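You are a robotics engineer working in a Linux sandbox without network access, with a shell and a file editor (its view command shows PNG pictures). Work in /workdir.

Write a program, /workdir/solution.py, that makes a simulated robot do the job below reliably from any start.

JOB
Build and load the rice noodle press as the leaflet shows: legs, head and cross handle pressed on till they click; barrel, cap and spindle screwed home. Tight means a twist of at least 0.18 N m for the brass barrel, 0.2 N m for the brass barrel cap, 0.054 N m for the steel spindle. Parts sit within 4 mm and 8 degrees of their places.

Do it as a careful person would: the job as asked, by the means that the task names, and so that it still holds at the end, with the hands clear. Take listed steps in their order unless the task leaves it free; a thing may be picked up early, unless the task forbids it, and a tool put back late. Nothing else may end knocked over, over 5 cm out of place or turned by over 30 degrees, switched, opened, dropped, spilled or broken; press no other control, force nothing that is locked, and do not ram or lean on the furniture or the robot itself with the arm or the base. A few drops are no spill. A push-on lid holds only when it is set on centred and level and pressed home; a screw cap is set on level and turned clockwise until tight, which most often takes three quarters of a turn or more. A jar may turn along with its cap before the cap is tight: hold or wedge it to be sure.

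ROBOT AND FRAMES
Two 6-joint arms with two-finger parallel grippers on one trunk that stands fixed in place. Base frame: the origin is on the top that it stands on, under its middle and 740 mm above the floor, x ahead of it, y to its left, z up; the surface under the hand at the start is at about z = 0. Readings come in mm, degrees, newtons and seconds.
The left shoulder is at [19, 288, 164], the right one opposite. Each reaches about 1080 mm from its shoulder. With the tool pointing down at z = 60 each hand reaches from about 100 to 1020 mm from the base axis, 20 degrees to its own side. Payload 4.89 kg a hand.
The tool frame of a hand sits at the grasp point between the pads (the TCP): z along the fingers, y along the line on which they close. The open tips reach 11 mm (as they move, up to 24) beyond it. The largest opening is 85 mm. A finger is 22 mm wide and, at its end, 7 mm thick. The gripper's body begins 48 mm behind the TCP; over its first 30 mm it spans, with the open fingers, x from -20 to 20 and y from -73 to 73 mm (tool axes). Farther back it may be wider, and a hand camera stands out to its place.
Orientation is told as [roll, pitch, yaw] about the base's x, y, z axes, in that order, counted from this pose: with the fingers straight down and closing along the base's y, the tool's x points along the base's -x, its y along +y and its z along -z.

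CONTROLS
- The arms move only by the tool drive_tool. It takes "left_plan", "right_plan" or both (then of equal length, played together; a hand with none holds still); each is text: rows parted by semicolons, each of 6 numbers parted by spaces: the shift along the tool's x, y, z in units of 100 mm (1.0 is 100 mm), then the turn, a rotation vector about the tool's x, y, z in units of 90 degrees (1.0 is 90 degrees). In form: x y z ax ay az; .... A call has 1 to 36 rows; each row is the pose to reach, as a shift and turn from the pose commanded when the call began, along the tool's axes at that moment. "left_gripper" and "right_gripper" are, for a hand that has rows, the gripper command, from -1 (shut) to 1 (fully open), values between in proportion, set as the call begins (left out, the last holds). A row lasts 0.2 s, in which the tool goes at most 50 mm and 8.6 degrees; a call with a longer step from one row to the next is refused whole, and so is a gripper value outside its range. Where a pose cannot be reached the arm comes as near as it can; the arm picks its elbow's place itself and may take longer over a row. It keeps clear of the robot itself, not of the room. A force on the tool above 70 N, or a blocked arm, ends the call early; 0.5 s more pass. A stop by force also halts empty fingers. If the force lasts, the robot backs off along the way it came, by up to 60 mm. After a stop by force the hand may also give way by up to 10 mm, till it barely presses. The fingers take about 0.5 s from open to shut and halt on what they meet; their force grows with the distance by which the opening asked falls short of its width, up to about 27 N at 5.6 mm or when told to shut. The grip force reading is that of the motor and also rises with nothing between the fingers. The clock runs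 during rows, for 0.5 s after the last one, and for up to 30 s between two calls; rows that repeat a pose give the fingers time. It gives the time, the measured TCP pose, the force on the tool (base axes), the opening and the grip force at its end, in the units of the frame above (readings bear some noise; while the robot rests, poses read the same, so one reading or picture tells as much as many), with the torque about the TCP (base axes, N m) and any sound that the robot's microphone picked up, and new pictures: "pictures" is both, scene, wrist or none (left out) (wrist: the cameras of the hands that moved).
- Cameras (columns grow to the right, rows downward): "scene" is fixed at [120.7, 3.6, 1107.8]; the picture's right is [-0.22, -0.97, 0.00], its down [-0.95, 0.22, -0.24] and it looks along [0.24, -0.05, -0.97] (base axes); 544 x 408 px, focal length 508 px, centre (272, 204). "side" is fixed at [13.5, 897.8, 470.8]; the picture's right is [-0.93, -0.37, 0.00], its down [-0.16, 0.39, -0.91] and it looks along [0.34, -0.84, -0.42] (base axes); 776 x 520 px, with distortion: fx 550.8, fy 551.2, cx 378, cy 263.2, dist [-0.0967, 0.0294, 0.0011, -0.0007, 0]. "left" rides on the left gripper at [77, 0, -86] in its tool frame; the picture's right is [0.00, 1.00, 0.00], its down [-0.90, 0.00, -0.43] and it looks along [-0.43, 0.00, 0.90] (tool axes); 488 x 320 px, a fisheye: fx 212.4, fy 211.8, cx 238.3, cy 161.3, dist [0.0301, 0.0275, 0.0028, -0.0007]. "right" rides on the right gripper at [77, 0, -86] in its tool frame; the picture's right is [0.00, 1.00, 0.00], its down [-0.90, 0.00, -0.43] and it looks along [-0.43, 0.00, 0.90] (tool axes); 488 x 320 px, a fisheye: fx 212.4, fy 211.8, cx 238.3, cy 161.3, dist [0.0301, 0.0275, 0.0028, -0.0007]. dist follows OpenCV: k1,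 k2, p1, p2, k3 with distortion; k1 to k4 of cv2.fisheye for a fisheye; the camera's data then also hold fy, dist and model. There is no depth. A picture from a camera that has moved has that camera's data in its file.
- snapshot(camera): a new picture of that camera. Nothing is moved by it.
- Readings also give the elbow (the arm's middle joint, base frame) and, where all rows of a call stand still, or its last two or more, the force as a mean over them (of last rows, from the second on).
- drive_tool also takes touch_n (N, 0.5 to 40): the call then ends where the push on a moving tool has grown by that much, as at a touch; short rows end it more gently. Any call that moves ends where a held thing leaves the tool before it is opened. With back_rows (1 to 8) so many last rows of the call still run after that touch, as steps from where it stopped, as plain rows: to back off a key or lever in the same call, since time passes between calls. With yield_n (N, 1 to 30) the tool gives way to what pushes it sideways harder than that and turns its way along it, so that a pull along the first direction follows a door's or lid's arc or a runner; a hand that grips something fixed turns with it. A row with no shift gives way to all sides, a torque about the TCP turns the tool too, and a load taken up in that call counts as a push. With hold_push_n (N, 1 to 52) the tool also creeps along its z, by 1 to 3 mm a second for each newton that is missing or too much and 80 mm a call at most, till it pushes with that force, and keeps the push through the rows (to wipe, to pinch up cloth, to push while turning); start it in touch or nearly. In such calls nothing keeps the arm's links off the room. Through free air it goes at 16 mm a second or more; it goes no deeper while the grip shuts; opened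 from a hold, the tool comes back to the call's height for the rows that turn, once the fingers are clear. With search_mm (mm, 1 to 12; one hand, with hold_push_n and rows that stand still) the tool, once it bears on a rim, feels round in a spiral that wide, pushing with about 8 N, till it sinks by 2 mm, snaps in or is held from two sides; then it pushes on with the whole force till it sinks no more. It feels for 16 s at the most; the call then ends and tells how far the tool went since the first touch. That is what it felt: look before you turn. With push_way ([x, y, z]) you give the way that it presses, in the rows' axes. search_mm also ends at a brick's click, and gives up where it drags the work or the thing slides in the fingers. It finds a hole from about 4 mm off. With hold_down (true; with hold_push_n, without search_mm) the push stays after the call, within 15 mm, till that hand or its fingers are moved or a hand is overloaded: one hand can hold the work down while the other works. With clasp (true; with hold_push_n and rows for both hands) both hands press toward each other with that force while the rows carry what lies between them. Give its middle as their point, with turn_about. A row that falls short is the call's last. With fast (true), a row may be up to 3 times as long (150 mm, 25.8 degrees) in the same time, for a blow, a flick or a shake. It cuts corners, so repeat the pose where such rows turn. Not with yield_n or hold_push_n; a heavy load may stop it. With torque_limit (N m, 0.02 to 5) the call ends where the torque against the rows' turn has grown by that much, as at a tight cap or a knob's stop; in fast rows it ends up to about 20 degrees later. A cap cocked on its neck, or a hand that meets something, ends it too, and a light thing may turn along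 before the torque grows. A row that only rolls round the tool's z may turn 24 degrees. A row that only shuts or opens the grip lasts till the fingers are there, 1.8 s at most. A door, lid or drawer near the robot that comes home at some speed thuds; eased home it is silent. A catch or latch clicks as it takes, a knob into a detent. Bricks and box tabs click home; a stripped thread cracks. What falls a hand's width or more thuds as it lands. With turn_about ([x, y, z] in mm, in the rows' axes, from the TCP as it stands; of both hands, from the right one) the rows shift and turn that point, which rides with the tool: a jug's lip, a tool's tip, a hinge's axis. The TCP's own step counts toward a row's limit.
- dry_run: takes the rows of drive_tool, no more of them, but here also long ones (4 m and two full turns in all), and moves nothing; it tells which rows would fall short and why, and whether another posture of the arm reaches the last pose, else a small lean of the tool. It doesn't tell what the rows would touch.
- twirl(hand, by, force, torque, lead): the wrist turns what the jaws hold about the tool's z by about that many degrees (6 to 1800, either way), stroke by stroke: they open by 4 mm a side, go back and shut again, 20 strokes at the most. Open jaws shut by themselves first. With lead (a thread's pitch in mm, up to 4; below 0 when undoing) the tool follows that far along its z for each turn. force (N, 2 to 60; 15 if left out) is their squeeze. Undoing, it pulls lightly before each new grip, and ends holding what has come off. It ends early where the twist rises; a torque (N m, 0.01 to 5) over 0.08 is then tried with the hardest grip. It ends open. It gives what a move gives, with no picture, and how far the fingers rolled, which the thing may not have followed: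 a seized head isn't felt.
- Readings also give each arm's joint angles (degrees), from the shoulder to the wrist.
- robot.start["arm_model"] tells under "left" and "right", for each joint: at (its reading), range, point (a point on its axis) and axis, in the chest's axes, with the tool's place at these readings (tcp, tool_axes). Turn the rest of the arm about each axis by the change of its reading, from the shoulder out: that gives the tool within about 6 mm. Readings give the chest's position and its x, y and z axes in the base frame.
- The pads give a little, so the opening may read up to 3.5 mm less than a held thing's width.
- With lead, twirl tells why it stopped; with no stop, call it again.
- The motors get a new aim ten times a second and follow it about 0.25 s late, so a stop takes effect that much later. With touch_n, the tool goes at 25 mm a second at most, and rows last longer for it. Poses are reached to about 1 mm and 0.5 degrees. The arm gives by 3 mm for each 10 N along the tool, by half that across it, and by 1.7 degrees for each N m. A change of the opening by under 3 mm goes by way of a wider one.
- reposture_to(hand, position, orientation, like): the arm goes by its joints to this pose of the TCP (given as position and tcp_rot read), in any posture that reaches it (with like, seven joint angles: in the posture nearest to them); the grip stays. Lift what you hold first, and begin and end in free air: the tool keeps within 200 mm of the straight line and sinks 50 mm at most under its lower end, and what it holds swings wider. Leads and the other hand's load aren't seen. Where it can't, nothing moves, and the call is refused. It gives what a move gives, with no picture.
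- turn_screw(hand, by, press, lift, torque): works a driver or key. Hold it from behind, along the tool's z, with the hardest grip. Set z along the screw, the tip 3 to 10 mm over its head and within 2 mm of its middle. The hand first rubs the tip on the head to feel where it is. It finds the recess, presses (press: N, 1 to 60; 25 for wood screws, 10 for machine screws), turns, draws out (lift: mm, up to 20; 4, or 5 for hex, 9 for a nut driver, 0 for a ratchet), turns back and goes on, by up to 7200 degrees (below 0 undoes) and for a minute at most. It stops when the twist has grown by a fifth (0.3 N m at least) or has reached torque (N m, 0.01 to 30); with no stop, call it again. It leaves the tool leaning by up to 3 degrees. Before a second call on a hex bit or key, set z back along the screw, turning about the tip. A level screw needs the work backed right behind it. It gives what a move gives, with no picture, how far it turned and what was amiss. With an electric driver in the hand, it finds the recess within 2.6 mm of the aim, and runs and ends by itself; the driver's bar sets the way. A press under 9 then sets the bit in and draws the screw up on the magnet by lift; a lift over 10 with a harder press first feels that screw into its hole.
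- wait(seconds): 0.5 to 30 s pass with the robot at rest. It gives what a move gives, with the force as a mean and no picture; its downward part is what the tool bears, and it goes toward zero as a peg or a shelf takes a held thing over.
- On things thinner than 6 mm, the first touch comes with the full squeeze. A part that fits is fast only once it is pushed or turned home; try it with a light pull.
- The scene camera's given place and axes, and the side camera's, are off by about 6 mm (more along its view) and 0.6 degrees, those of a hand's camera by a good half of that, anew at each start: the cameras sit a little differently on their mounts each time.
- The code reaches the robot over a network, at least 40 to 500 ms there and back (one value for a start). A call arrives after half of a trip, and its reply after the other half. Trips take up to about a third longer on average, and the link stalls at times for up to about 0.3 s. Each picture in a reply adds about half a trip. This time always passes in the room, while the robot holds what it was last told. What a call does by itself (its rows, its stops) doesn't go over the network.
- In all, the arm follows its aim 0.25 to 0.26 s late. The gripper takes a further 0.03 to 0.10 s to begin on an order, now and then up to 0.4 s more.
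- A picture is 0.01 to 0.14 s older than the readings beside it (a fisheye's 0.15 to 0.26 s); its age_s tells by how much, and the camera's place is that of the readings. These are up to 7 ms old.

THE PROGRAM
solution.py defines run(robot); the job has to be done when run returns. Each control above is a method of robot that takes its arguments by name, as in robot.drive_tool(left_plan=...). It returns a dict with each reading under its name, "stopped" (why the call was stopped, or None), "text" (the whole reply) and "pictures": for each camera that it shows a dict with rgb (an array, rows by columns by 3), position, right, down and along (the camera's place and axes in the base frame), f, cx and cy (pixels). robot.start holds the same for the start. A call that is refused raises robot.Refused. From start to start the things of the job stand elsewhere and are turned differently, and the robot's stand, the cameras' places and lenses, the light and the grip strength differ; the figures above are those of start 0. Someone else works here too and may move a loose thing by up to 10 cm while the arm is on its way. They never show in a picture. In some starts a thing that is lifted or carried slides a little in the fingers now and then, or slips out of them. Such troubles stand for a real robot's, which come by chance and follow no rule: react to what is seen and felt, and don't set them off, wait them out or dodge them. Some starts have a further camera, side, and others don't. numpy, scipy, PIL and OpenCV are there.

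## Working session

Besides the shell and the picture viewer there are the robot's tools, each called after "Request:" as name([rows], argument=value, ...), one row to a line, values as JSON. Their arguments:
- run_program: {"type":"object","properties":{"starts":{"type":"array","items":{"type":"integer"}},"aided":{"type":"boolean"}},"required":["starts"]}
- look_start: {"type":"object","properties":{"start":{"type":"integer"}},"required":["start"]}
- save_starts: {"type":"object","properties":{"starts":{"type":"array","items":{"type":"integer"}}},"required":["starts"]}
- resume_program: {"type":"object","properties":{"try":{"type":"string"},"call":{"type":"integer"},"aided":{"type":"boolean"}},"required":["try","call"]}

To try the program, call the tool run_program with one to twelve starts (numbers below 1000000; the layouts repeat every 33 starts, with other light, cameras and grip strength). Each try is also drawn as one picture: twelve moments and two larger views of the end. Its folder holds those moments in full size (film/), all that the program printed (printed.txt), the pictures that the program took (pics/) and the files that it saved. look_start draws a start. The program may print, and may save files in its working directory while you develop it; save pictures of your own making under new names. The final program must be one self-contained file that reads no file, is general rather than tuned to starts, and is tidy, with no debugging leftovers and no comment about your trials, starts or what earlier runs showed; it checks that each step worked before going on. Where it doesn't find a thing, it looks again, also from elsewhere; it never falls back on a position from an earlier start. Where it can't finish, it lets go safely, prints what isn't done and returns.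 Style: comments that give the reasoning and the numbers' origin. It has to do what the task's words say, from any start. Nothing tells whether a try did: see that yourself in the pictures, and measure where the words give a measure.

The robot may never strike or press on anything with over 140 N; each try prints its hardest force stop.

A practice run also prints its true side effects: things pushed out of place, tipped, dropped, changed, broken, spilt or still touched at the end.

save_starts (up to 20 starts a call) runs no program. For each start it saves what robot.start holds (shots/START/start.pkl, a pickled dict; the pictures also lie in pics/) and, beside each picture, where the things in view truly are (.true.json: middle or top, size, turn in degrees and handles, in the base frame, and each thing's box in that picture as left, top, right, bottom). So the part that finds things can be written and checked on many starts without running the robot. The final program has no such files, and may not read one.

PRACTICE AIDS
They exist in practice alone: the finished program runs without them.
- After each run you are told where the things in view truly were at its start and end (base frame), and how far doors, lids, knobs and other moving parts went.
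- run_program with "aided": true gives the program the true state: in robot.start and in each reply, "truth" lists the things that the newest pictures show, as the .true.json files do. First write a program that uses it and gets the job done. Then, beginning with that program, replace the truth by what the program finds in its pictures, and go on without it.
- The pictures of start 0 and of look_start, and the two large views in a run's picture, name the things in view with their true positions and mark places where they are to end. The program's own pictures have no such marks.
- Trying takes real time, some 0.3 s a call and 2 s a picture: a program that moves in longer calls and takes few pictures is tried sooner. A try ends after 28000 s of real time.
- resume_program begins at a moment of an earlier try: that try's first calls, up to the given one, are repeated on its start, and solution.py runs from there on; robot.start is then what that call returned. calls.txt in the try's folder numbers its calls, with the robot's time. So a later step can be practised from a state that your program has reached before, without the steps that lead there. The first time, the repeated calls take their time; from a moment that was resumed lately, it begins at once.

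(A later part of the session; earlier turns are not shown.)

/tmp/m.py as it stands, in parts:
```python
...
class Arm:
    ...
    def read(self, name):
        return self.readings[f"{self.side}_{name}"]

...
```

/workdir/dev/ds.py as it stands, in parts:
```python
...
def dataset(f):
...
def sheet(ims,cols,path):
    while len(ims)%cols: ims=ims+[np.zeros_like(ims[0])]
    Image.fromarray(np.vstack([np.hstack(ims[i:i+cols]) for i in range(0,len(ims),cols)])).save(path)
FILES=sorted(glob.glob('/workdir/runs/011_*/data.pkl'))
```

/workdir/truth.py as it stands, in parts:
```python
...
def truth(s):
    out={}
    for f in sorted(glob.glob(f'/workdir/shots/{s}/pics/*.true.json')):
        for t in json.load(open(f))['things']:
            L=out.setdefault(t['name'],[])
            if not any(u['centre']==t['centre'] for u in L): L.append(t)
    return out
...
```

```bash
cd /workdir && cat src/s3_vision.py src/s4_motion.py dev/ds.py dev/pre.py dev/build.sh
```

```text
# ---------------------------------------------------------------------------------- seeing

# Colour classes: mean and spread of log(R/G), log(B/G) and log(G), each less the table's value.
COLOURS = {
    "table": ((0.00, -0.01, -0.10), (0.035, 0.035, 0.35)),
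    "board": ((0.37, -0.22, 0.00), (0.05, 0.05, 0.35)),
    "green": ((-0.16, -0.02, -0.55), (0.07, 0.05, 0.30)),
    "brass": ((0.42, -0.70, -0.20), (0.14, 0.22, 0.50)),
    "brown": ((0.49, -0.20, -0.55), (0.05, 0.07, 0.35)),
    "steel": ((0.19, 0.04, -0.10), (0.07, 0.08, 0.45)),
    "dough": ((0.19, 0.04, 0.30), (0.05, 0.06, 0.35)),
    "paper": ((0.19, 0.04, 0.40), (0.05, 0.06, 0.30)),
}
CLASSES = list(COLOURS)
PIXEL = 1 / 212.0  # the angle that a pixel of a hand camera spans


class Camera:
    """What is learnt about a hand camera: the error of its mount and the table's colour in it."""

    def __init__(self):
        self.error = np.eye(4)
        self.table = None


class View:
    """One picture of a hand camera, with the robot's own shape as it stood."""

    def __init__(self, picture, camera, spheres):
        self.camera, self.spheres, self.picture = camera, spheres, picture
        self.given = shift(picture["position"])
        axes = np.array([picture[name] for name in ("right", "down", "along")], float).T
        self.given[:3, :3] = Rotation.from_matrix(axes).as_matrix()
        self.rgb = np.asarray(picture["rgb"], np.float32) + 6
        self.chances = None

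    @property
    def pose(self):
        return self.given @ self.camera.error

    @property
    def eye(self):
        return self.pose[:3, 3]

    def project(self, points):
        """Pixel columns and rows, and whether they lie within the lens's image circle."""
        x, y, z = np.moveaxis(apply(inverse(self.pose), points), -1, 0)
        lens, aside = self.picture, np.hypot(x, y) + 1e-9
        angle = np.arctan2(aside, z)
        bent = angle * np.polyval([*lens["dist"][::-1], 1], angle ** 2) / aside
        column, row = lens["cx"] + lens["f"] * bent * x, lens["cy"] + lens["fy"] * bent * y
        height, width = self.rgb.shape[:2]
        inside = (angle < 1.02) & (abs(2 * column - width) < width - 6) \
            & (abs(2 * row - height) < height - 6)
        return column.astype(np.float32), row.astype(np.float32), inside

    def sample(self, image, points):
        column, row, inside = self.project(points)
        shape = (-1, column.shape[-1])
        values = cv2.remap(image, column.reshape(shape), row.reshape(shape), cv2.INTER_LINEAR,
                           borderMode=cv2.BORDER_REPLICATE)
        return values.reshape(column.shape + image.shape[2:]), inside

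    def unhidden(self, points, things=()):
        """Which points neither the robot nor one of the things hides."""
        rays, centres = points - self.eye, self.spheres[:, :3] - self.eye
        length = np.linalg.norm(rays, axis=1, keepdims=True)
        along = np.clip(rays / length @ centres.T, 0, length)
        miss = dot(centres, centres) + along * (along - 2 * rays / length @ centres.T)
        free = (miss > self.spheres[:, 3] ** 2).all(1)
        for thing in things:
            if free.any():
                free[free] = thing.first_hit(self.eye, rays[free]) > 1 - 1.5 / length[free, 0]
        return free

    def log_colours(self):
        red, green, blue = np.log(cv2.GaussianBlur(self.rgb, (0, 0), 0.7)).transpose(2, 0, 1)
        return np.dstack([red - green, blue - green, green])

    def bench_colours(self):
        x, y = np.meshgrid(np.arange(100, 700, 8.0), np.arange(-520, 460, 8.0))
        points = np.dstack([x, y, 0 * x])
        colours, inside = self.sample(self.log_colours(), points)
        return colours[inside][self.unhidden(points[inside])]

    def classes(self):
        """For each pixel, the chance of each colour class."""
        if self.chances is None:
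            bench, table = self.bench_colours(), self.camera.table.copy()
            same = bench[np.abs(bench - table)[:, :2].max(1) < 0.04]
            if len(same) > 100:
                table[2] = np.median(same[:, 2])
            colours = (self.log_colours() - table).astype(np.float32)
            odds = [(1 + (((colours - mean) / spread) ** 2).sum(-1) / 8) ** -5.5 / np.prod(spread)
                    for mean, spread in np.array(list(COLOURS.values()), np.float32)]
            self.chances = np.array(odds) / (np.sum(odds, 0) + 1)
        return self.chances


def learn_table_colour(views):
    """The table is the largest even patch among the greener half of what lies on the bench."""
    colours = np.vstack([view.bench_colours() for view in views])
    greener = colours[colours[:, 0] < np.percentile(colours[:, 0], 50)][::7]
    alike = np.abs(greener[:, None, :2] - greener[::20, :2]).max(-1) < 0.025
    views[0].camera.table = np.median(greener[alike[:, alike.sum(0).argmax()]], 0)


class Scan:
    """The picture's edges on short lines across a thing's outline, out to reach pixels."""

    def __init__(self, thing, view, others, reach, spacing=2.5):
        scale = np.linalg.norm(thing.centre - view.eye) * PIXEL
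        points, out, tangents, border, colours = thing.outline(view.eye, spacing * scale)
        keep = view.project(points)[2]
        keep[keep] = view.unhidden(points[keep], others)
        self.points, self.out, self.border = points[keep], out[keep], border[keep]
        self.view, self.count = view, keep.sum()
        if not self.count:
            return
        self.scale = np.linalg.norm(self.points - view.eye, axis=1) * PIXEL
        self.offsets = np.arange(-reach, reach + 0.1, 0.5)
        line = self.points[:, None] + (self.scale[:, None] * self.out)[:, None] * self.offsets[:, None]
        aside = (self.scale[:, None] * tangents[keep])[:, None]
        rgb, inside = view.sample(view.rgb, np.array([line - aside, line, line + aside]))
        rgb = rgb.mean(0)
        change = ndimage.gaussian_filter1d(rgb, 1.2, 1, 1) / ndimage.gaussian_filter1d(rgb, 8, 1)
        light = change.mean(-1)
        # A change of hue counts threefold, as a shadow's edge has none.
        self.edge = 2 * np.sqrt(light ** 2 + 9 * ((change - light[..., None]) ** 2).sum(-1))
        self.edge *= inside.all(0)
        column, row, _ = view.project(line)
        chances = view.classes()
        self.own = chances[colours[keep][:, None], np.clip(np.rint(row).astype(int), 0, chances.shape[1] - 1),
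                           np.clip(np.rint(column).astype(int), 0, chances.shape[2] - 1)]


# ---------------------------------------------------------------------------------- the room

# The camera mast between the arms, as capsules: foot, plate, pole.
MAST = [((0, 0, 0), (0, 0, 40), 52), ((-85, 0, 100), (52, 0, 100), 32),
        ((0, 0, 105), (-180, 0, 850), 20)]
SHELF_FRONT, SHELF_UNDER = 400.0, 650.0
LEAFLET_HALF_WIDTH, LEAFLET_TOP, LEAFLET_SLOPE = 210.0, 265.0, 63.0  # an A3 sheet on an easel
BOARD_TOP = 12.0
SAFE_HEIGHT = 105.0  # over the tallest loose part: the legs in their holders reach 86


class Room:
    """What the arms have to keep clear of. Until they are seen, walls and leaflet count as near."""

    def __init__(self):
        self.side_wall = -565.0
        self.back_wall = 730.0
        self.leaflet = shift(460, 0, 0)  # the middle of its lower edge, x away from the robot
        self.leaflet_half_width = 400.0
        self.boards = []  # pose and half sizes
        self.parts = {}

    def fixed_distance(self, points):
        x, y, z = np.moveaxis(points, -1, 0)
        distance = np.minimum(y - self.side_wall, self.back_wall - x)
        distance = np.minimum(distance, np.maximum(SHELF_FRONT - x, SHELF_UNDER - z))
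        for start, end, radius in MAST:
            mast = capsule_distance(points, np.array(start, float), np.array(end, float), radius)
            distance = np.minimum(distance, mast - 8)
        x, y, z = np.moveaxis(apply(inverse(self.leaflet), points), -1, 0)
        slope = np.radians(LEAFLET_SLOPE)
        easel = np.maximum(np.maximum(z * np.cos(slope) - x * np.sin(slope), z - LEAFLET_TOP),
                           np.abs(y) - self.leaflet_half_width)
        return np.minimum(distance, easel)

    def floor_distance(self, points):
        distance = points[..., 2]
        for pose, half in self.boards:
            distance = np.minimum(distance, box_distance(points, pose, half))
        return distance

    def part_distance(self, points, skip=()):
        distance = np.full(points.shape[:-1], 500.0)
        for name, part in self.parts.items():
            if name not in skip:
                distance = np.minimum(distance, part.distance(points))
        return distance


# ---------------------------------------------------------------------------------- moving

ROW_MM, ROW_DEGREES, ROWS = 45.0, 8.0, 36  # just under what one row and one call may hold
CAMERA_PLACE = np.array([77.0, 0.0, -86.0])  # in the tool frame
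SIGHT = np.array([-0.31, 0.0, 0.95])  # a line of sight well clear of the fingers
SELF_MARGIN = 37.0  # the controller halts the hand up to 35 mm off its own shoulder


class Arm:
    """One arm: its readings, its commanded pose and moves that keep clear of the room."""

    def __init__(self, robot, side, room, readings):
        self.robot, self.side, self.room, self.readings = robot, side, room, readings
        self.other = None
        self.aim = self.pose
        self.load = None  # the name of the part in the fingers
        self.load_spheres = np.zeros((0, 4))
        self.random = np.random.default_rng(0)

    def read(self, name):
        return self.readings[f"{self.side}_{name}"]

    @property
    def pose(self):
        return tool_pose(self.read("position"), *self.read("tcp_rot"))

    @property
    def joints(self):
        return np.delete(self.read("joint angles"), 2)  # the third reading is no joint

    @property
    def opening(self):
        return float(np.clip(self.read("grip_width"), 0, FULL_OPEN))

    @property
    def force(self):
        return np.array(self.read("contact_force"))

    def call(self, control, **arguments):
        reply = getattr(self.robot, control)(**arguments)
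        self.readings.update(reply)
        return reply

    def spheres(self, joints, opening, load):
        """Centres and radii of the arm's spheres, then the hand's, with the link capsules."""
        tool, links = chain(self.side, joints)
        centres, radii = link_spheres(links[2:])
        hand = np.vstack([hand_spheres(opening), load])
        carried = np.einsum("nij,kj->nki", tool[:, :3, :3], hand[:, :3]) + tool[:, None, :3, 3]
        return np.concatenate([centres, carried], 1), np.r_[radii, hand[:, 3]], len(hand), links

    def clearance(self, joints, opening=None, load=None, skip=()):
        """For each row of joints: the slack left over the margins to robot and room, the
        distance to the parts, and the hand's height over table and boards."""
        opening = self.opening if opening is None else opening
        load = self.load_spheres if load is None else load
        centres, radii, count, links = self.spheres(joints, opening, load)
        slack = (self.room.fixed_distance(centres) - radii).min(1) - 12
        hand = slice(-count - 5, None)  # with the last wrist housing
        for start, end, radius in links[:4]:
            own = capsule_distance(centres[:, hand], start[:, None], end[:, None], radius)
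            slack = np.minimum(slack, (own - radii[hand]).min(1) - SELF_MARGIN)
        start, end, radius = links[5]
        own = capsule_distance(centres[:, -count:], start[:, None], end[:, None], radius)
        slack = np.minimum(slack, (own - radii[-count:]).min(1) - 15)
        tool, others = chain(self.other.side, self.other.joints)
        others = [(a[0], b[0], r) for a, b, r in others]
        others.append((apply(tool[0], (0, 0, -80)), apply(tool[0], (0, 0, -30)), 95))
        for start, end, radius in others:
            between = capsule_distance(centres, start, end, radius) - radii
            slack = np.minimum(slack, between.min(1) - SELF_MARGIN)
        parts = (self.room.part_distance(centres, (self.load, *skip)) - radii).min(1)
        floor = (self.room.floor_distance(centres) - radii).min(1)
        return slack, parts, floor

    def solve_line(self, poses, step=12.0):
        """Joint angles all along straight moves through the poses, or None if out of reach."""
        rows = [solve_arm(self.side, poses[0])]
        for a, b in zip(poses, poses[1:]):
            count = int(max(gap(a, b) / step, np.linalg.norm(turn_of(inverse(a) @ b)) / 6)) + 1
            rows += [solve_arm(self.side, blend(a, b, (k + 1) / count)) for k in range(count)]
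        if any(row is None for row in rows) or np.abs(np.diff(rows, axis=0)).max(initial=0) > 40:
            return None
        return np.array(rows)

    def route(self, goal):
        """Joint angles along a free way to the goal: direct, or by one or two poses between."""
        start = self.joints
        slack, parts, floor = self.clearance(np.array([start, goal]))
        least = (min(0, slack.min()) - 1, min(25, parts.min() - 1),
                 min(SAFE_HEIGHT - BOARD_TOP, floor.min() - 1))

        def between(a, b, step):
            return np.linspace(a, b, int(np.abs(b - a).max() / step) + 2)

        def free(a, b):
            return all((value >= bound).all()
                       for value, bound in zip(self.clearance(between(a, b, 2.5)), least))

        def way(*points):
            return np.vstack([between(a, b, 0.5) for a, b in zip(points, points[1:])])

        if free(start, goal):
            return way(start, goal)
        ends = chain(self.side, np.array([start, goal]))[0][:, :3, 3]
        vias = []
        for _ in range(400):
            share = self.random.uniform(-0.1, 1.1)
            place = ends[0] + (ends[1] - ends[0]) * share + self.random.normal(0, 70, 3) + 50 * Z
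            via = solve_arm(self.side, tool_pose(place, *self.random.normal(0, 12, 2)))
            if via is not None:
                via[5] = start[5] + (goal[5] - start[5]) * self.random.uniform()
                vias.append(via)
        vias = np.array(vias).reshape(-1, 6)
        if len(vias):
            vias = vias[np.all([v >= b for v, b in zip(self.clearance(vias), least)], 0)]
        vias = sorted(vias, key=lambda q: np.linalg.norm(q - start) + np.linalg.norm(q - goal))
        from_start, to_goal = [], []
        for via in vias[:60]:
            first, second = free(start, via), free(via, goal)
            if first and second:
                return way(start, via, goal)
            from_start += [via] * first
            to_goal += [via] * second
        for a, b in itertools.product(from_start[:8], to_goal[:8]):
            if free(a, b):
                return way(start, a, b, goal)
        raise Trouble(f"the {self.side} arm finds no free way")

    def drive(self, poses, opening=None, **options):
        """One call of drive_tool through the poses; keeps track of the commanded pose."""
        steps = [inverse(self.aim) @ pose for pose in poses]
        rows = [np.r_[step[:3, 3] / 100, turn_of(step) / 90] for step in steps]
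        options[f"{self.side}_plan"] = "; ".join(" ".join(f"{v:.5f}" for v in r) for r in rows)
        if opening is not None:
            options[f"{self.side}_gripper"] = float(np.clip(opening / FULL_OPEN * 2 - 1, -1, 1))
        reply = self.call("drive_tool", **options)
        astray = gap(self.pose, poses[-1]) > 7 + 0.3 * np.linalg.norm(self.force) \
            or np.linalg.norm(turn_of(inverse(self.pose) @ poses[-1])) > 3
        reply["arrived"] = not (reply["stopped"] or astray)
        self.aim = poses[-1] if reply["arrived"] and "hold_push_n" not in options else self.pose
        return reply

    def play(self, path, speed=1.0, rest=1, opening=None, **options):
        """Drives along a finely sampled path of poses, easing in and out."""
        steps = [max(gap(a, b) / ROW_MM, np.linalg.norm(turn_of(inverse(a) @ b)) / ROW_DEGREES)
                 for a, b in zip(path, path[1:])]
        done = np.r_[0, np.cumsum(steps)] + 1e-9 * np.arange(len(path))
        count = 1
        while True:
            k = np.arange(count)
            sizes = speed * np.minimum(1, np.minimum((k + 1) / 3, (count - k) / 4))
            if sizes.sum() >= done[-1]:
                break
            count += 1
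        marks = np.interp(np.cumsum(sizes) / sizes.sum() * done[-1], done, np.arange(len(path)))
        lows = np.minimum(marks.astype(int), len(path) - 2)
        poses = [blend(path[low], path[low + 1], mark - low) for low, mark in zip(lows, marks)]
        poses += poses[-1:] * rest
        while True:
            count = 1  # a call's rows are rotation vectors, so it turns by less than half a turn
            while count < min(ROWS, len(poses)) and \
                    np.linalg.norm(turn_of(inverse(self.aim) @ poses[count])) < 170:
                count += 1
            reply = self.drive(poses[:count], opening, **options)
            poses, opening = poses[count:], None
            if not poses or not reply["arrived"]:
                return reply

    def line(self, goal, speed=1.0, **options):
        return self.play([self.aim, goal], speed, **options)

    def travel(self, goal, opening=None, rest=2):
        """Goes to a pose through free air."""
        joints = solve_arm(self.side, goal)
        if joints is None:
            raise Trouble(f"a pose is out of the {self.side} arm's reach")
        for _ in range(2):
            path = [self.aim, *chain(self.side, self.route(joints))[0][2:-1], goal]
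            if self.play(path, rest=rest, opening=opening)["arrived"]:
                return
        raise Trouble(f"the {self.side} arm is stopped on its way")

    def settle(self, goal, within=0.5):
        """The joints stick by a few mm after a move; small nudges take that out."""
        for _ in range(4):
            miss = inverse(self.pose) @ goal
            if np.linalg.norm(miss[:3, 3]) < within and np.linalg.norm(turn_of(miss)) < 0.6:
                break
            nudge = blend(np.eye(4), miss, 0.7)
            if np.linalg.norm(turn_of(miss)) < 0.45:
                nudge[:3, :3] = np.eye(3)
            self.line(self.aim @ nudge, 0.1, rest=0)
        self.aim = blend(self.pose, goal, 0.5)

    def set_opening(self, opening):
        return self.drive([self.aim], opening)

    def viewpoint(self, target, seen_from=(), distance=205.0):
        """A tool pose near the present one whose camera has a free sight of the target,
        from a direction well apart from those in seen_from. None if there is none."""
        choices = []
        for yaw, pitch in itertools.product(range(0, 360, 20), (0, 15, 30, 45, -15, -30)):
            pose = tool_pose(np.zeros(3), 0, pitch, yaw)
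            sight = pose[:3, :3] @ SIGHT
            pose[:3, 3] = target - distance * sight - pose[:3, :3] @ CAMERA_PLACE
            pose[:3, 3] -= sight * max(0, (SAFE_HEIGHT + 15 - pose[2, 3]) / -sight[2])
            joints = solve_arm(self.side, pose)
            if joints is not None:
                apart = min((angle_between(sight, old) for old in seen_from), default=45)
                cost = np.abs(joints - self.joints).max() + 8 * max(0, 36 - apart) + abs(pitch)
                choices.append((cost, pose, joints))
        if not choices:
            return None
        choices.sort(key=lambda choice: choice[0])
        slack, parts, _ = self.clearance(np.array([c[2] for c in choices]), FULL_OPEN)
        for (_, pose, joints), room, apart in zip(choices, slack, parts):
            sight = np.linspace(apply(pose, CAMERA_PLACE), target, 20)[:-2]
            links = chain(self.side, joints)[1][:4] + chain(self.other.side, self.other.joints)[1]
            hidden = any(capsule_distance(sight, a[0], b[0], r).min() < 10 for a, b, r in links)
            if room > 0 and apart > 20 and not hidden and self.room.fixed_distance(sight).min() > 0:
                return pose
        return None
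import sys,glob,pickle,time,os
src=''.join(open(f).read() for f in sorted(glob.glob('/workdir/src/s[123]*.py')))
exec(compile(src,'mod','exec'))
from PIL import Image
NAME={'noodle press base':'base','noodle dish':'dish','pierced brass disc':'disc','rice dough roll':'dough','wooden piston':'piston','steel leg':'leg','three-armed press head':'head','brass barrel':'barrel','brass barrel cap':'cap','steel spindle':'spindle','cross handle':'handle','noodle press leaflet':'leaflet','press barrel board':'right board','press frame board':'left board'}
def true_thing(t):
    k=NAME[t['name']]; c=np.array(t['centre']); P=shift(c[0],c[1],t['foot_top_z'][0])@turn((t['yaw']+90)*Z)
    if k=='head': P=P@shift(-18,0,0)
    if k=='leaflet': P=P@shift(-97,0,0)
    if k=='handle': P=P@turn(90*Z)
    th=Thing(k,P); th.truth=t; return th
def hand_mask(tool,op):
    h=hand_spheres(op); h=h[h[:,0]<50]; return np.c_[apply(tool,h[:,:3]),h[:,3]+1.5]
def dataset(f):
    D=pickle.load(open(f,'rb')); cams={s:Camera() for s in SIDES}; views=[]; T={}
    for d in D:
        sp=hand_mask(d['tool'],d['opening']); q=solve_arm(d['side'],d['tool'])
        if q is not None:
            c,r=link_spheres(chain(d['side'],q)[1][:6]); sp=np.vstack([sp,np.c_[c[0],r]])
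        v=View(d['pic'],cams[d['side']],sp); v.side=d['side']; v.tag=d['tag']; v.tool=d['tool']; v.truth=d.get('truth'); views.append(v)
        for t in d.get('truth') or []:
            if t['name'] in NAME:
                key=t['name']+(str(round(t['centre'][1]/30)) if t['name']=='steel leg' else '')
                T[key]=t
    for s in SIDES: learn_table_colour([v for v in views if v.side==s and v.tag=='survey'])
    return views,cams,[true_thing(t) for t in T.values()]
def crop(view,thing,others=(),n=300,size=None,draw=True,more=()):
    c=thing.centre; a=unit(c-view.eye); r=unit(np.cross(a,Z if abs(a[2])<.97 else X)); d=np.cross(a,r); size=size or 2.1*thing.radius
    g=(np.arange(n)-n/2+.5)*size/n
    u,v,_=view.project(c+g[None,:,None]*r+g[:,None,None]*d)
    im=np.clip(cv2.remap(view.rgb,u,v,cv2.INTER_CUBIC)-6,0,255).astype(np.uint8).copy()
    if draw:
      for th in (thing,*more):
        p,out,t,b,_=th.outline(view.eye,size/n*5); k=view.unhidden(p,others); p,b=p[k],b[k]
        q=view.eye+(p-view.eye)*((c-view.eye)@a/((p-view.eye)@a))[:,None]-c
        for x,y,bb in zip(q@r/size*n+n/2-.5,q@d/size*n+n/2-.5,b):
            if 0<=x<n-1 and 0<=y<n-1: im[int(round(y)),int(round(x))]=(255,0,0) if bb else (0,255,255)
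    return im
def sheet(ims,cols,path):
    while len(ims)%cols: ims=ims+[np.zeros_like(ims[0])]
    Image.fromarray(np.vstack([np.hstack(ims[i:i+cols]) for i in range(0,len(ims),cols)])).save(path)
FILES=sorted(glob.glob('/workdir/runs/011_*/data.pkl'))

import time
SKIP=('clock','left_','right_','chest','left joints','right joints')
class Logged:
    def __init__(s,robot):
        s.r=robot; s.start=robot.start; s.Refused=robot.Refused; s.f=open('log.txt','w'); s.n=0
    def __getattr__(s,name):
        def f(**a):
            s.n+=1
            short={k:(f'{v.count(";")+1}r[{v.split(";")[-1].strip()}]' if k.endswith('_plan') else v) for k,v in a.items()}
            try: r=getattr(s.r,name)(**a)
            except Exception as e:
                s.f.write(f'#{s.n} {name} {short} REFUSED {e}\n'); s.f.flush(); raise
            sides=[x for x in SIDES if x+'_plan' in a or a.get('hand')==x]
            extra=[l for l in r.get('text','').split('\n') if not l.startswith(SKIP)]
            s.f.write(f'#{s.n} t={r.get("clock")} {name} {short}\n')
            for x in sides:
                if x+'_position' in r: s.f.write(f'    {x} {r[x+"_position"]} {r[x+"_tcp_rot"]} F{r[x+"_contact_force"]} T{r[x+"_torque"]} w{r[x+"_grip_width"]} g{r[x+"_finger_force"]}\n')
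            if extra: s.f.write(f'    >> {extra}\n')
            s.f.flush(); return r
        return f
def mk(robot):
    robot=Logged(robot)
    room=Room(); rd=dict(robot.start)
    L,R=Arm(robot,'left',room,rd),Arm(robot,'right',room,rd); L.other,R.other=R,L
    room.side_wall=-585; room.leaflet=shift(505,89,0); room.leaflet_half_width=210
    return room,L,R
def rep(a,tag,r):
    extra=[l for l in r['text'].split('\n') if not l.startswith(SKIP)]
    print(tag,a.robot.n,a.read('position'),a.read('tcp_rot'),'F',a.read('contact_force'),'T',a.read('torque'),'w',a.read('grip_width'),extra or '')
def tr(a,*names):
    r=a.robot.snapshot(camera='side')
    for t in r.get('truth') or []:
        if any(n in t['name'] for n in names): print('   truth',t['name'],t['centre'],t['yaw'],t['tilt'],t['foot_top_z'])
def go(a,T,op=None):
    a.travel(T,opening=op); a.settle(T,0.9)
B=np.array([319.3,8.7,0])
def pick(a,xy,tipz,width,op,yaw=0):
    def sl(y):
        T=tool_pose([xy[0],xy[1],tipz+tip_reach(width)],0,0,y); q=a.solve_line([shift(0,0,120)@T,T])
        return -99 if q is None else min(a.clearance(q,op)[0].min(),10)-abs(y)*.01
    yaw=max(range(-180,180,15) if yaw==0 else (90,-90),key=sl); note('yaw',yaw,sl(yaw))
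    T=tool_pose([xy[0],xy[1],tipz+tip_reach(width)],0,0,yaw)
    go(a,shift(0,0,130-T[2,3])@T,op); a.line(T,0.4); a.settle(T,0.9); r=a.set_opening(0); rep(a,'grip',r)
    a.line(shift(0,0,120)@T,0.4); return T
def over(a,z,yaw=0):
    P=tool_pose(B+Z*z,0,0,yaw)
    if a.aim[2,3]<z+30: a.line(shift(0,0,z+30-a.aim[2,3])@a.aim)
    a.travel(shift(0,0,30)@P); a.line(shift(0,0,4)@P,0.3); a.settle(shift(0,0,4)@P,0.7); return P
def H(r): return ' '.join(l for l in r['text'].split('\n') if l.startswith(('heard','fingers','stopped:')))
def TR(a,*names):
    r=a.robot.snapshot(camera='side')
    return [(t['yaw'],t['tilt'],t['foot_top_z']) for n in names for t in r['truth'] if t['name']==n]
def note(*a): open('notes.txt','a').write(' '.join(str(x) for x in a)+'\n')
def screw(R,name,width,limit,push,n=20,stroke=120):
    for k in range(n):
        r=R.drive([R.aim@turn(Z*a) for a in range(20,stroke+1,20)],torque_limit=limit,hold_push_n=push)
        note('turn',R.read('position'),R.read('tcp_rot')[2],R.read('contact_force'),R.read('torque'),H(r),r['stopped'],TR(R,name,'noodle press base'))
        if r['stopped']: return
        r=R.set_opening(width+8); h=H(r)
        R.aim=tool_pose([B[0],B[1],R.pose[2,3]],0,0,R.read('tcp_rot')[2]) if 0 else R.aim
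        T=tool_pose([B[0],B[1],R.pose[2,3]],0,0,R.read('tcp_rot')[2])
        R.line(T,0.3,rest=0)
        R.drive([R.aim@turn(-Z*a) for a in range(20,stroke+1,20)]); r=R.set_opening(0); note('   regrip',h,H(r),R.read('contact_force'))
def tighten(R,name,n=10,step=4):
    for k in range(n):
        r=R.drive([R.aim@turn(Z*step)]*6)
        note('tight',R.read('tcp_rot')[2],R.read('contact_force'),R.read('torque'),H(r),TR(R,name,'noodle press base'))
def screw(R,name,width,limit,n=20,stroke=160,lead=2.0):
    z=R.pose[2,3]
    for k in range(n):
        rows=[R.aim@turn(Z*a)@shift(0,0,a/360*lead) for a in range(20,stroke+1,20)]
        r=R.drive(rows+rows[-1:]*2,**({'hold_push_n':4} if k==0 else {}))
        z=R.pose[2,3] if k==0 else z-stroke/360*lead
        note('turn',R.read('position'),R.read('tcp_rot')[2],R.read('contact_force'),R.read('torque'),H(r),bool(r['stopped']),TR(R,name,'noodle press base'))
        if R.read('torque')[2]>limit: return
        r=R.set_opening(width+8); h=H(r)
        T=tool_pose([B[0],B[1],z],0,0,R.read('tcp_rot')[2])
        R.drive([T]+[T@turn(-Z*a) for a in range(20,stroke+1,20)]); r=R.set_opening(0)
def eyes(L):
    L.set_opening(0)
    for k in range(3):
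        az=-3+120*k; e=B+72*heading(az)
        T=tool_pose([0,0,0],0,20,az); T[:3,3]=e+Z*86-T[:3,2]*24
        if solve_arm('left',T) is None: T=T@turn(180*Z)
        L.line(shift(0,0,max(0,260-L.aim[2,3]))@L.aim); L.travel(shift(0,0,260-T[2,3])@T@shift(0,0,-20)); L.line(T@shift(0,0,-20)); L.line(shift(0,0,5)@T,0.3)
        r=L.line(shift(0,0,-15)@L.aim,0.1,touch_n=10); note('eye touch',L.read('position'),H(r))
        r=L.line(T@shift(0,0,-20),0.4); note('   up',H(r))
    L.line(shift(0,0,max(0,260-L.aim[2,3]))@L.aim);L.travel(tool_pose([420,400,260]))

pick0=pick
def pick(a,name,tipz,width,op,yaw=0):
    for k in range(4):
        t=[t for t in a.robot.snapshot(camera='side')['truth']+a.robot.snapshot(camera='scene')['truth'] if t['name']==name][0]
        pick0(a,t['centre'],t['foot_top_z'][0]+tipz,width,op,yaw)
        if a.opening>width-4: return
        note('SLIP',name,a.opening,TR(a,name))
#!/bin/bash
# usage: build.sh main.py [modules...]
cd /workdir; m=$1; shift
if [ $# -eq 0 ]; then cat src/s*.py > solution.py; else for k in "$@"; do cat src/s$k*.py; done > solution.py; fi
[ -n "$m" ] && [ "$m" != "-" ] && cat $m >> solution.py
python3 -c "import ast;ast.parse(open('/workdir/solution.py').read())" && wc -l solution.py; date
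```

View /workdir/start0/pics/000_side.png

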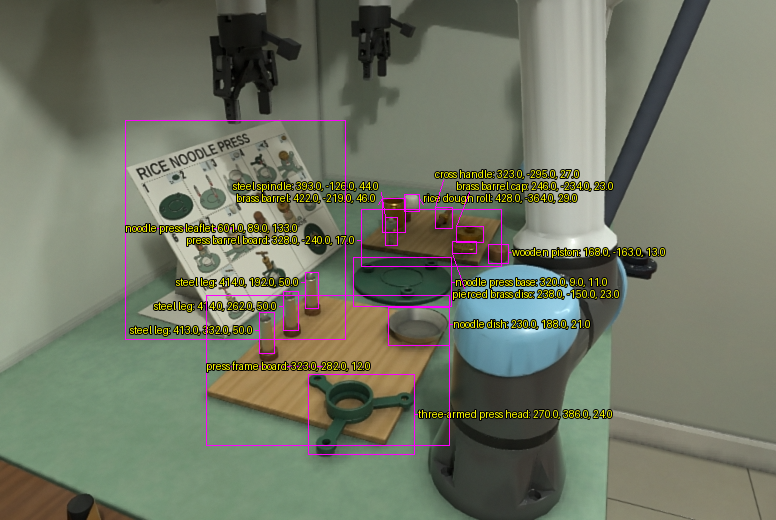

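```bash
cd /workdir && cat dev/main_data.py truth.py && python3 -c "
from truth import *
for t in truth(0): print(t)
" ; ls runs; ls runs/011_start41 runs/011_start41/pics | head -60
```

```text
import time,pickle
SURVEY=[((440,-370,260),5,0),((370,-375,220),30,0),((350,-250,220),30,0),((420,-220,250),0,0),((350,-110,220),30,0),((400,-60,250),0,0)]
def run(robot):
    t0=time.time()
    room=Room(); rd=dict(robot.start)
    L,R=Arm(robot,'left',room,rd),Arm(robot,'right',room,rd); L.other,R.other=R,L
    data=[]; known={}
    def snap(a,tag):
        r=a.call('snapshot',camera=a.side)
        data.append(dict(side=a.side,tag=tag,pic=r['pictures'][a.side],tool=a.pose,opening=a.opening,truth=r.get('truth')))
        for t in r.get('truth') or []: known[t['name']]=t
    for a in (L,R):
        p=a.aim.copy(); p[2,3]=max(p[2,3],305); a.line(p)
    L.travel(tool_pose([420,400,260]))
    for a in (R,L):
        for p,pitch,yaw in SURVEY:
            try: a.travel(tool_pose(np.array(p)*MIRROR[a.side],0,pitch,yaw)); snap(a,'survey')
            except Trouble as e: print(a.side,p,e)
        if 'noodle press leaflet' in known:
            t=known['noodle press leaflet']; room.leaflet=shift(t['centre'][0],t['centre'][1],0)@turn((t['yaw']+90)*Z)@shift(-97,0,0); room.leaflet_half_width=210
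        room.side_wall=known['press barrel board']['centre'][1]-360
        b=np.array(known['noodle press base']['centre'])
        for yaw,pitch in ((0,0),(100,10),(-100,-10)):
            try:
                T=tool_pose(b*[1,1,0]+[0,0,135],0,pitch,yaw*MIRROR[a.side][1]+(30 if a is R else -30)); a.travel(T); snap(a,'calib')
            except Trouble as e: print(a.side,'calib',yaw,e)
        for n in (['brass barrel','steel spindle','wooden piston','brass barrel cap','rice dough roll'] if a is R else ['noodle dish','three-armed press head','steel leg']):
            if n not in known: print('unseen',n); continue
            c=np.array(known[n]['centre']); seen=[]
            for k in range(2):
                T=a.viewpoint(c,seen)
                if T is None: print('no view',n,k); break
                try: a.travel(T)
                except Trouble as e: print(n,e); break
                snap(a,n); seen.append(unit(c-apply(T,CAMERA_PLACE)))
        a.travel(tool_pose(np.array([420,-400,260])*MIRROR[a.side]))
    pickle.dump(data,open('data.pkl','wb'))
    print('real',time.time()-t0)
import json,glob,pickle
def truth(s):
    out={}
    for f in sorted(glob.glob(f'/workdir/shots/{s}/pics/*.true.json')):
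        for t in json.load(open(f))['things']:
            L=out.setdefault(t['name'],[])
            if not any(u['centre']==t['centre'] for u in L): L.append(t)
    return out
def start(s): return pickle.load(open(f'/workdir/shots/{s}/start.pkl','rb'))
noodle press base
noodle dish
pierced brass disc
rice dough roll
wooden piston
steel leg
three-armed press head
brass barrel
brass barrel cap
steel spindle
cross handle
noodle press leaflet
press barrel board
press frame board
003_start0
004_start0
005_start0
006_start0
007_start0
008_start0
009_start0
010_start0
011_start34
011_start40
011_start41
011_start44
011_start49
011_start53
011_start55
011_start57
012_start0
013_start0
014_start0
015_start0
016_start0
017_start0
018_start0
019_start0
020_start0
021_start0
022_start0
023_start0
024_start0
runs/011_start41:
calls.txt
data.pkl
film
film.png
pics
printed.txt
solution.py

runs/011_start41/pics:
000_left.json
000_left.png
000_right.json
000_right.png
000_scene.json
000_scene.png
000_side.json
000_side.png
006_right.json
006_right.png
008_right.json
008_right.png
011_right.json
011_right.png
013_right.json
013_right.png
016_right.json
016_right.png
018_right.json
018_right.png
021_right.json
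021_right.png
023_right.json
023_right.png
027_right.json
027_right.png
030_right.json
030_right.png
032_right.json
032_right.png
035_right.json
035_right.png
037_right.json
037_right.png
041_right.json
041_right.png
043_right.json
043_right.png
046_right.json
046_right.png
049_right.json
049_right.png
051_right.json
051_right.png
054_right.json
054_right.png
058_left.json
058_left.png
060_left.json
060_left.png
```

```bash
cd /workdir && cat > /tmp/a.py <<'E'
exec(open('/workdir/dev/ds.py').read())
views,cams,things=dataset(FILES[2])
print(FILES[2],[(v.side,v.tag) for v in views])
for t in things: print(t.kind,t.truth)
sheet([np.clip(v.rgb-6,0,255).astype(np.uint8) for v in views if v.tag in('survey',)],3,'/tmp/a.png')
print(views[0].picture.keys())
E
python3 /tmp/a.py
```

```text
/workdir/runs/011_start41/data.pkl [('right', 'survey'), ('right', 'survey'), ('right', 'survey'), ('right', 'survey'), ('right', 'survey'), ('right', 'survey'), ('right', 'calib'), ('right', 'calib'), ('right', 'calib'), ('right', 'brass barrel'), ('right', 'brass barrel'), ('right', 'steel spindle'), ('right', 'steel spindle'), ('right', 'wooden piston'), ('right', 'wooden piston'), ('right', 'brass barrel cap'), ('right', 'brass barrel cap'), ('right', 'rice dough roll'), ('right', 'rice dough roll'), ('left', 'survey'), ('left', 'survey'), ('left', 'survey'), ('left', 'survey'), ('left', 'survey'), ('left', 'survey'), ('left', 'calib'), ('left', 'calib'), ('left', 'calib'), ('left', 'noodle dish'), ('left', 'noodle dish'), ('left', 'three-armed press head'), ('left', 'three-armed press head'), ('left', 'steel leg'), ('left', 'steel leg')]
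base {'name': 'noodle press base', 'centre': [304.0, 22.0, 11.0], 'size': [188.0, 188.0, 21.0], 'yaw': -90.0, 'tilt': 0, 'foot_top_z': [0.0, 21.0]}
dish {'name': 'noodle dish', 'centre': [206.0, 186.0, 21.0], 'size': [92.0, 90.0, 18.0], 'yaw': -174.0, 'tilt': 0, 'foot_top_z': [12.0, 30.0]}
disc {'name': 'pierced brass disc', 'centre': [212.0, -169.0, 23.0], 'size': [50.0, 50.0, 6.0], 'yaw': -86.0, 'tilt': 0, 'foot_top_z': [20.0, 26.0]}
dough {'name': 'rice dough roll', 'centre': [500.0, -304.0, 17.0], 'size': [37.0, 36.0, 34.0], 'yaw': -108.0, 'tilt': 0, 'foot_top_z': [0.0, 34.0]}
piston {'name': 'wooden piston', 'centre': [155.0, -295.0, 13.0], 'size': [41.0, 41.0, 26.0], 'yaw': 17.0, 'tilt': 0, 'foot_top_z': [0.0, 26.0]}
leg {'name': 'steel leg', 'centre': [407.0, 339.0, 50.0], 'size': [17.0, 17.0, 72.0], 'yaw': -90.0, 'tilt': 0, 'foot_top_z': [14.0, 86.0]}
leg {'name': 'steel leg', 'centre': [407.0, 269.0, 50.0], 'size': [17.0, 17.0, 72.0], 'yaw': -90.0, 'tilt': 0, 'foot_top_z': [14.0, 86.0]}
leg {'name': 'steel leg', 'centre': [407.0, 199.0, 50.0], 'size': [17.0, 17.0, 72.0], 'yaw': -90.0, 'tilt': 0, 'foot_top_z': [14.0, 86.0]}
head {'name': 'three-armed press head', 'centre': [293.0, 368.0, 24.0], 'size': [149.0, 132.0, 23.0], 'yaw': -63.0, 'tilt': 0, 'foot_top_z': [12.0, 35.0]}
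barrel {'name': 'brass barrel', 'centre': [221.0, -447.0, 25.0], 'size': [51.0, 51.0, 68.0], 'yaw': -2.0, 'tilt': 90, 'foot_top_z': [-5.0, 55.0]}
cap {'name': 'brass barrel cap', 'centre': [394.0, -169.0, 23.0], 'size': [60.0, 60.0, 22.0], 'yaw': 17.0, 'tilt': 0, 'foot_top_z': [12.0, 34.0]}
spindle {'name': 'steel spindle', 'centre': [444.0, -233.0, 32.0], 'size': [23.0, 23.0, 64.0], 'yaw': 176.0, 'tilt': 0, 'foot_top_z': [0.0, 64.0]}
handle {'name': 'cross handle', 'centre': [307.0, -308.0, 27.0], 'size': [110.0, 22.0, 16.0], 'yaw': -86.0, 'tilt': 0, 'foot_top_z': [19.0, 35.0]}
left board {'name': 'press frame board', 'centre': [317.0, 289.0, 12.0], 'size': [300.0, 260.0, 24.0], 'yaw': -90.0, 'tilt': 0, 'foot_top_z': [0.0, 24.0]}
right board {'name': 'press barrel board', 'centre': [308.0, -252.0, 17.0], 'size': [260.0, 260.0, 34.0], 'yaw': -86.0, 'tilt': 0, 'foot_top_z': [0.0, 34.0]}
leaflet {'name': 'noodle press leaflet', 'centre': [612.0, 60.0, 133.0], 'size': [420.0, 193.0, 265.0], 'yaw': -87.0, 'tilt': 0, 'foot_top_z': [0.0, 265.0]}
dict_keys(['position', 'right', 'down', 'along', 'f', 'cx', 'cy', 'fy', 'dist', 'model', 'age_s', 'rgb'])
```

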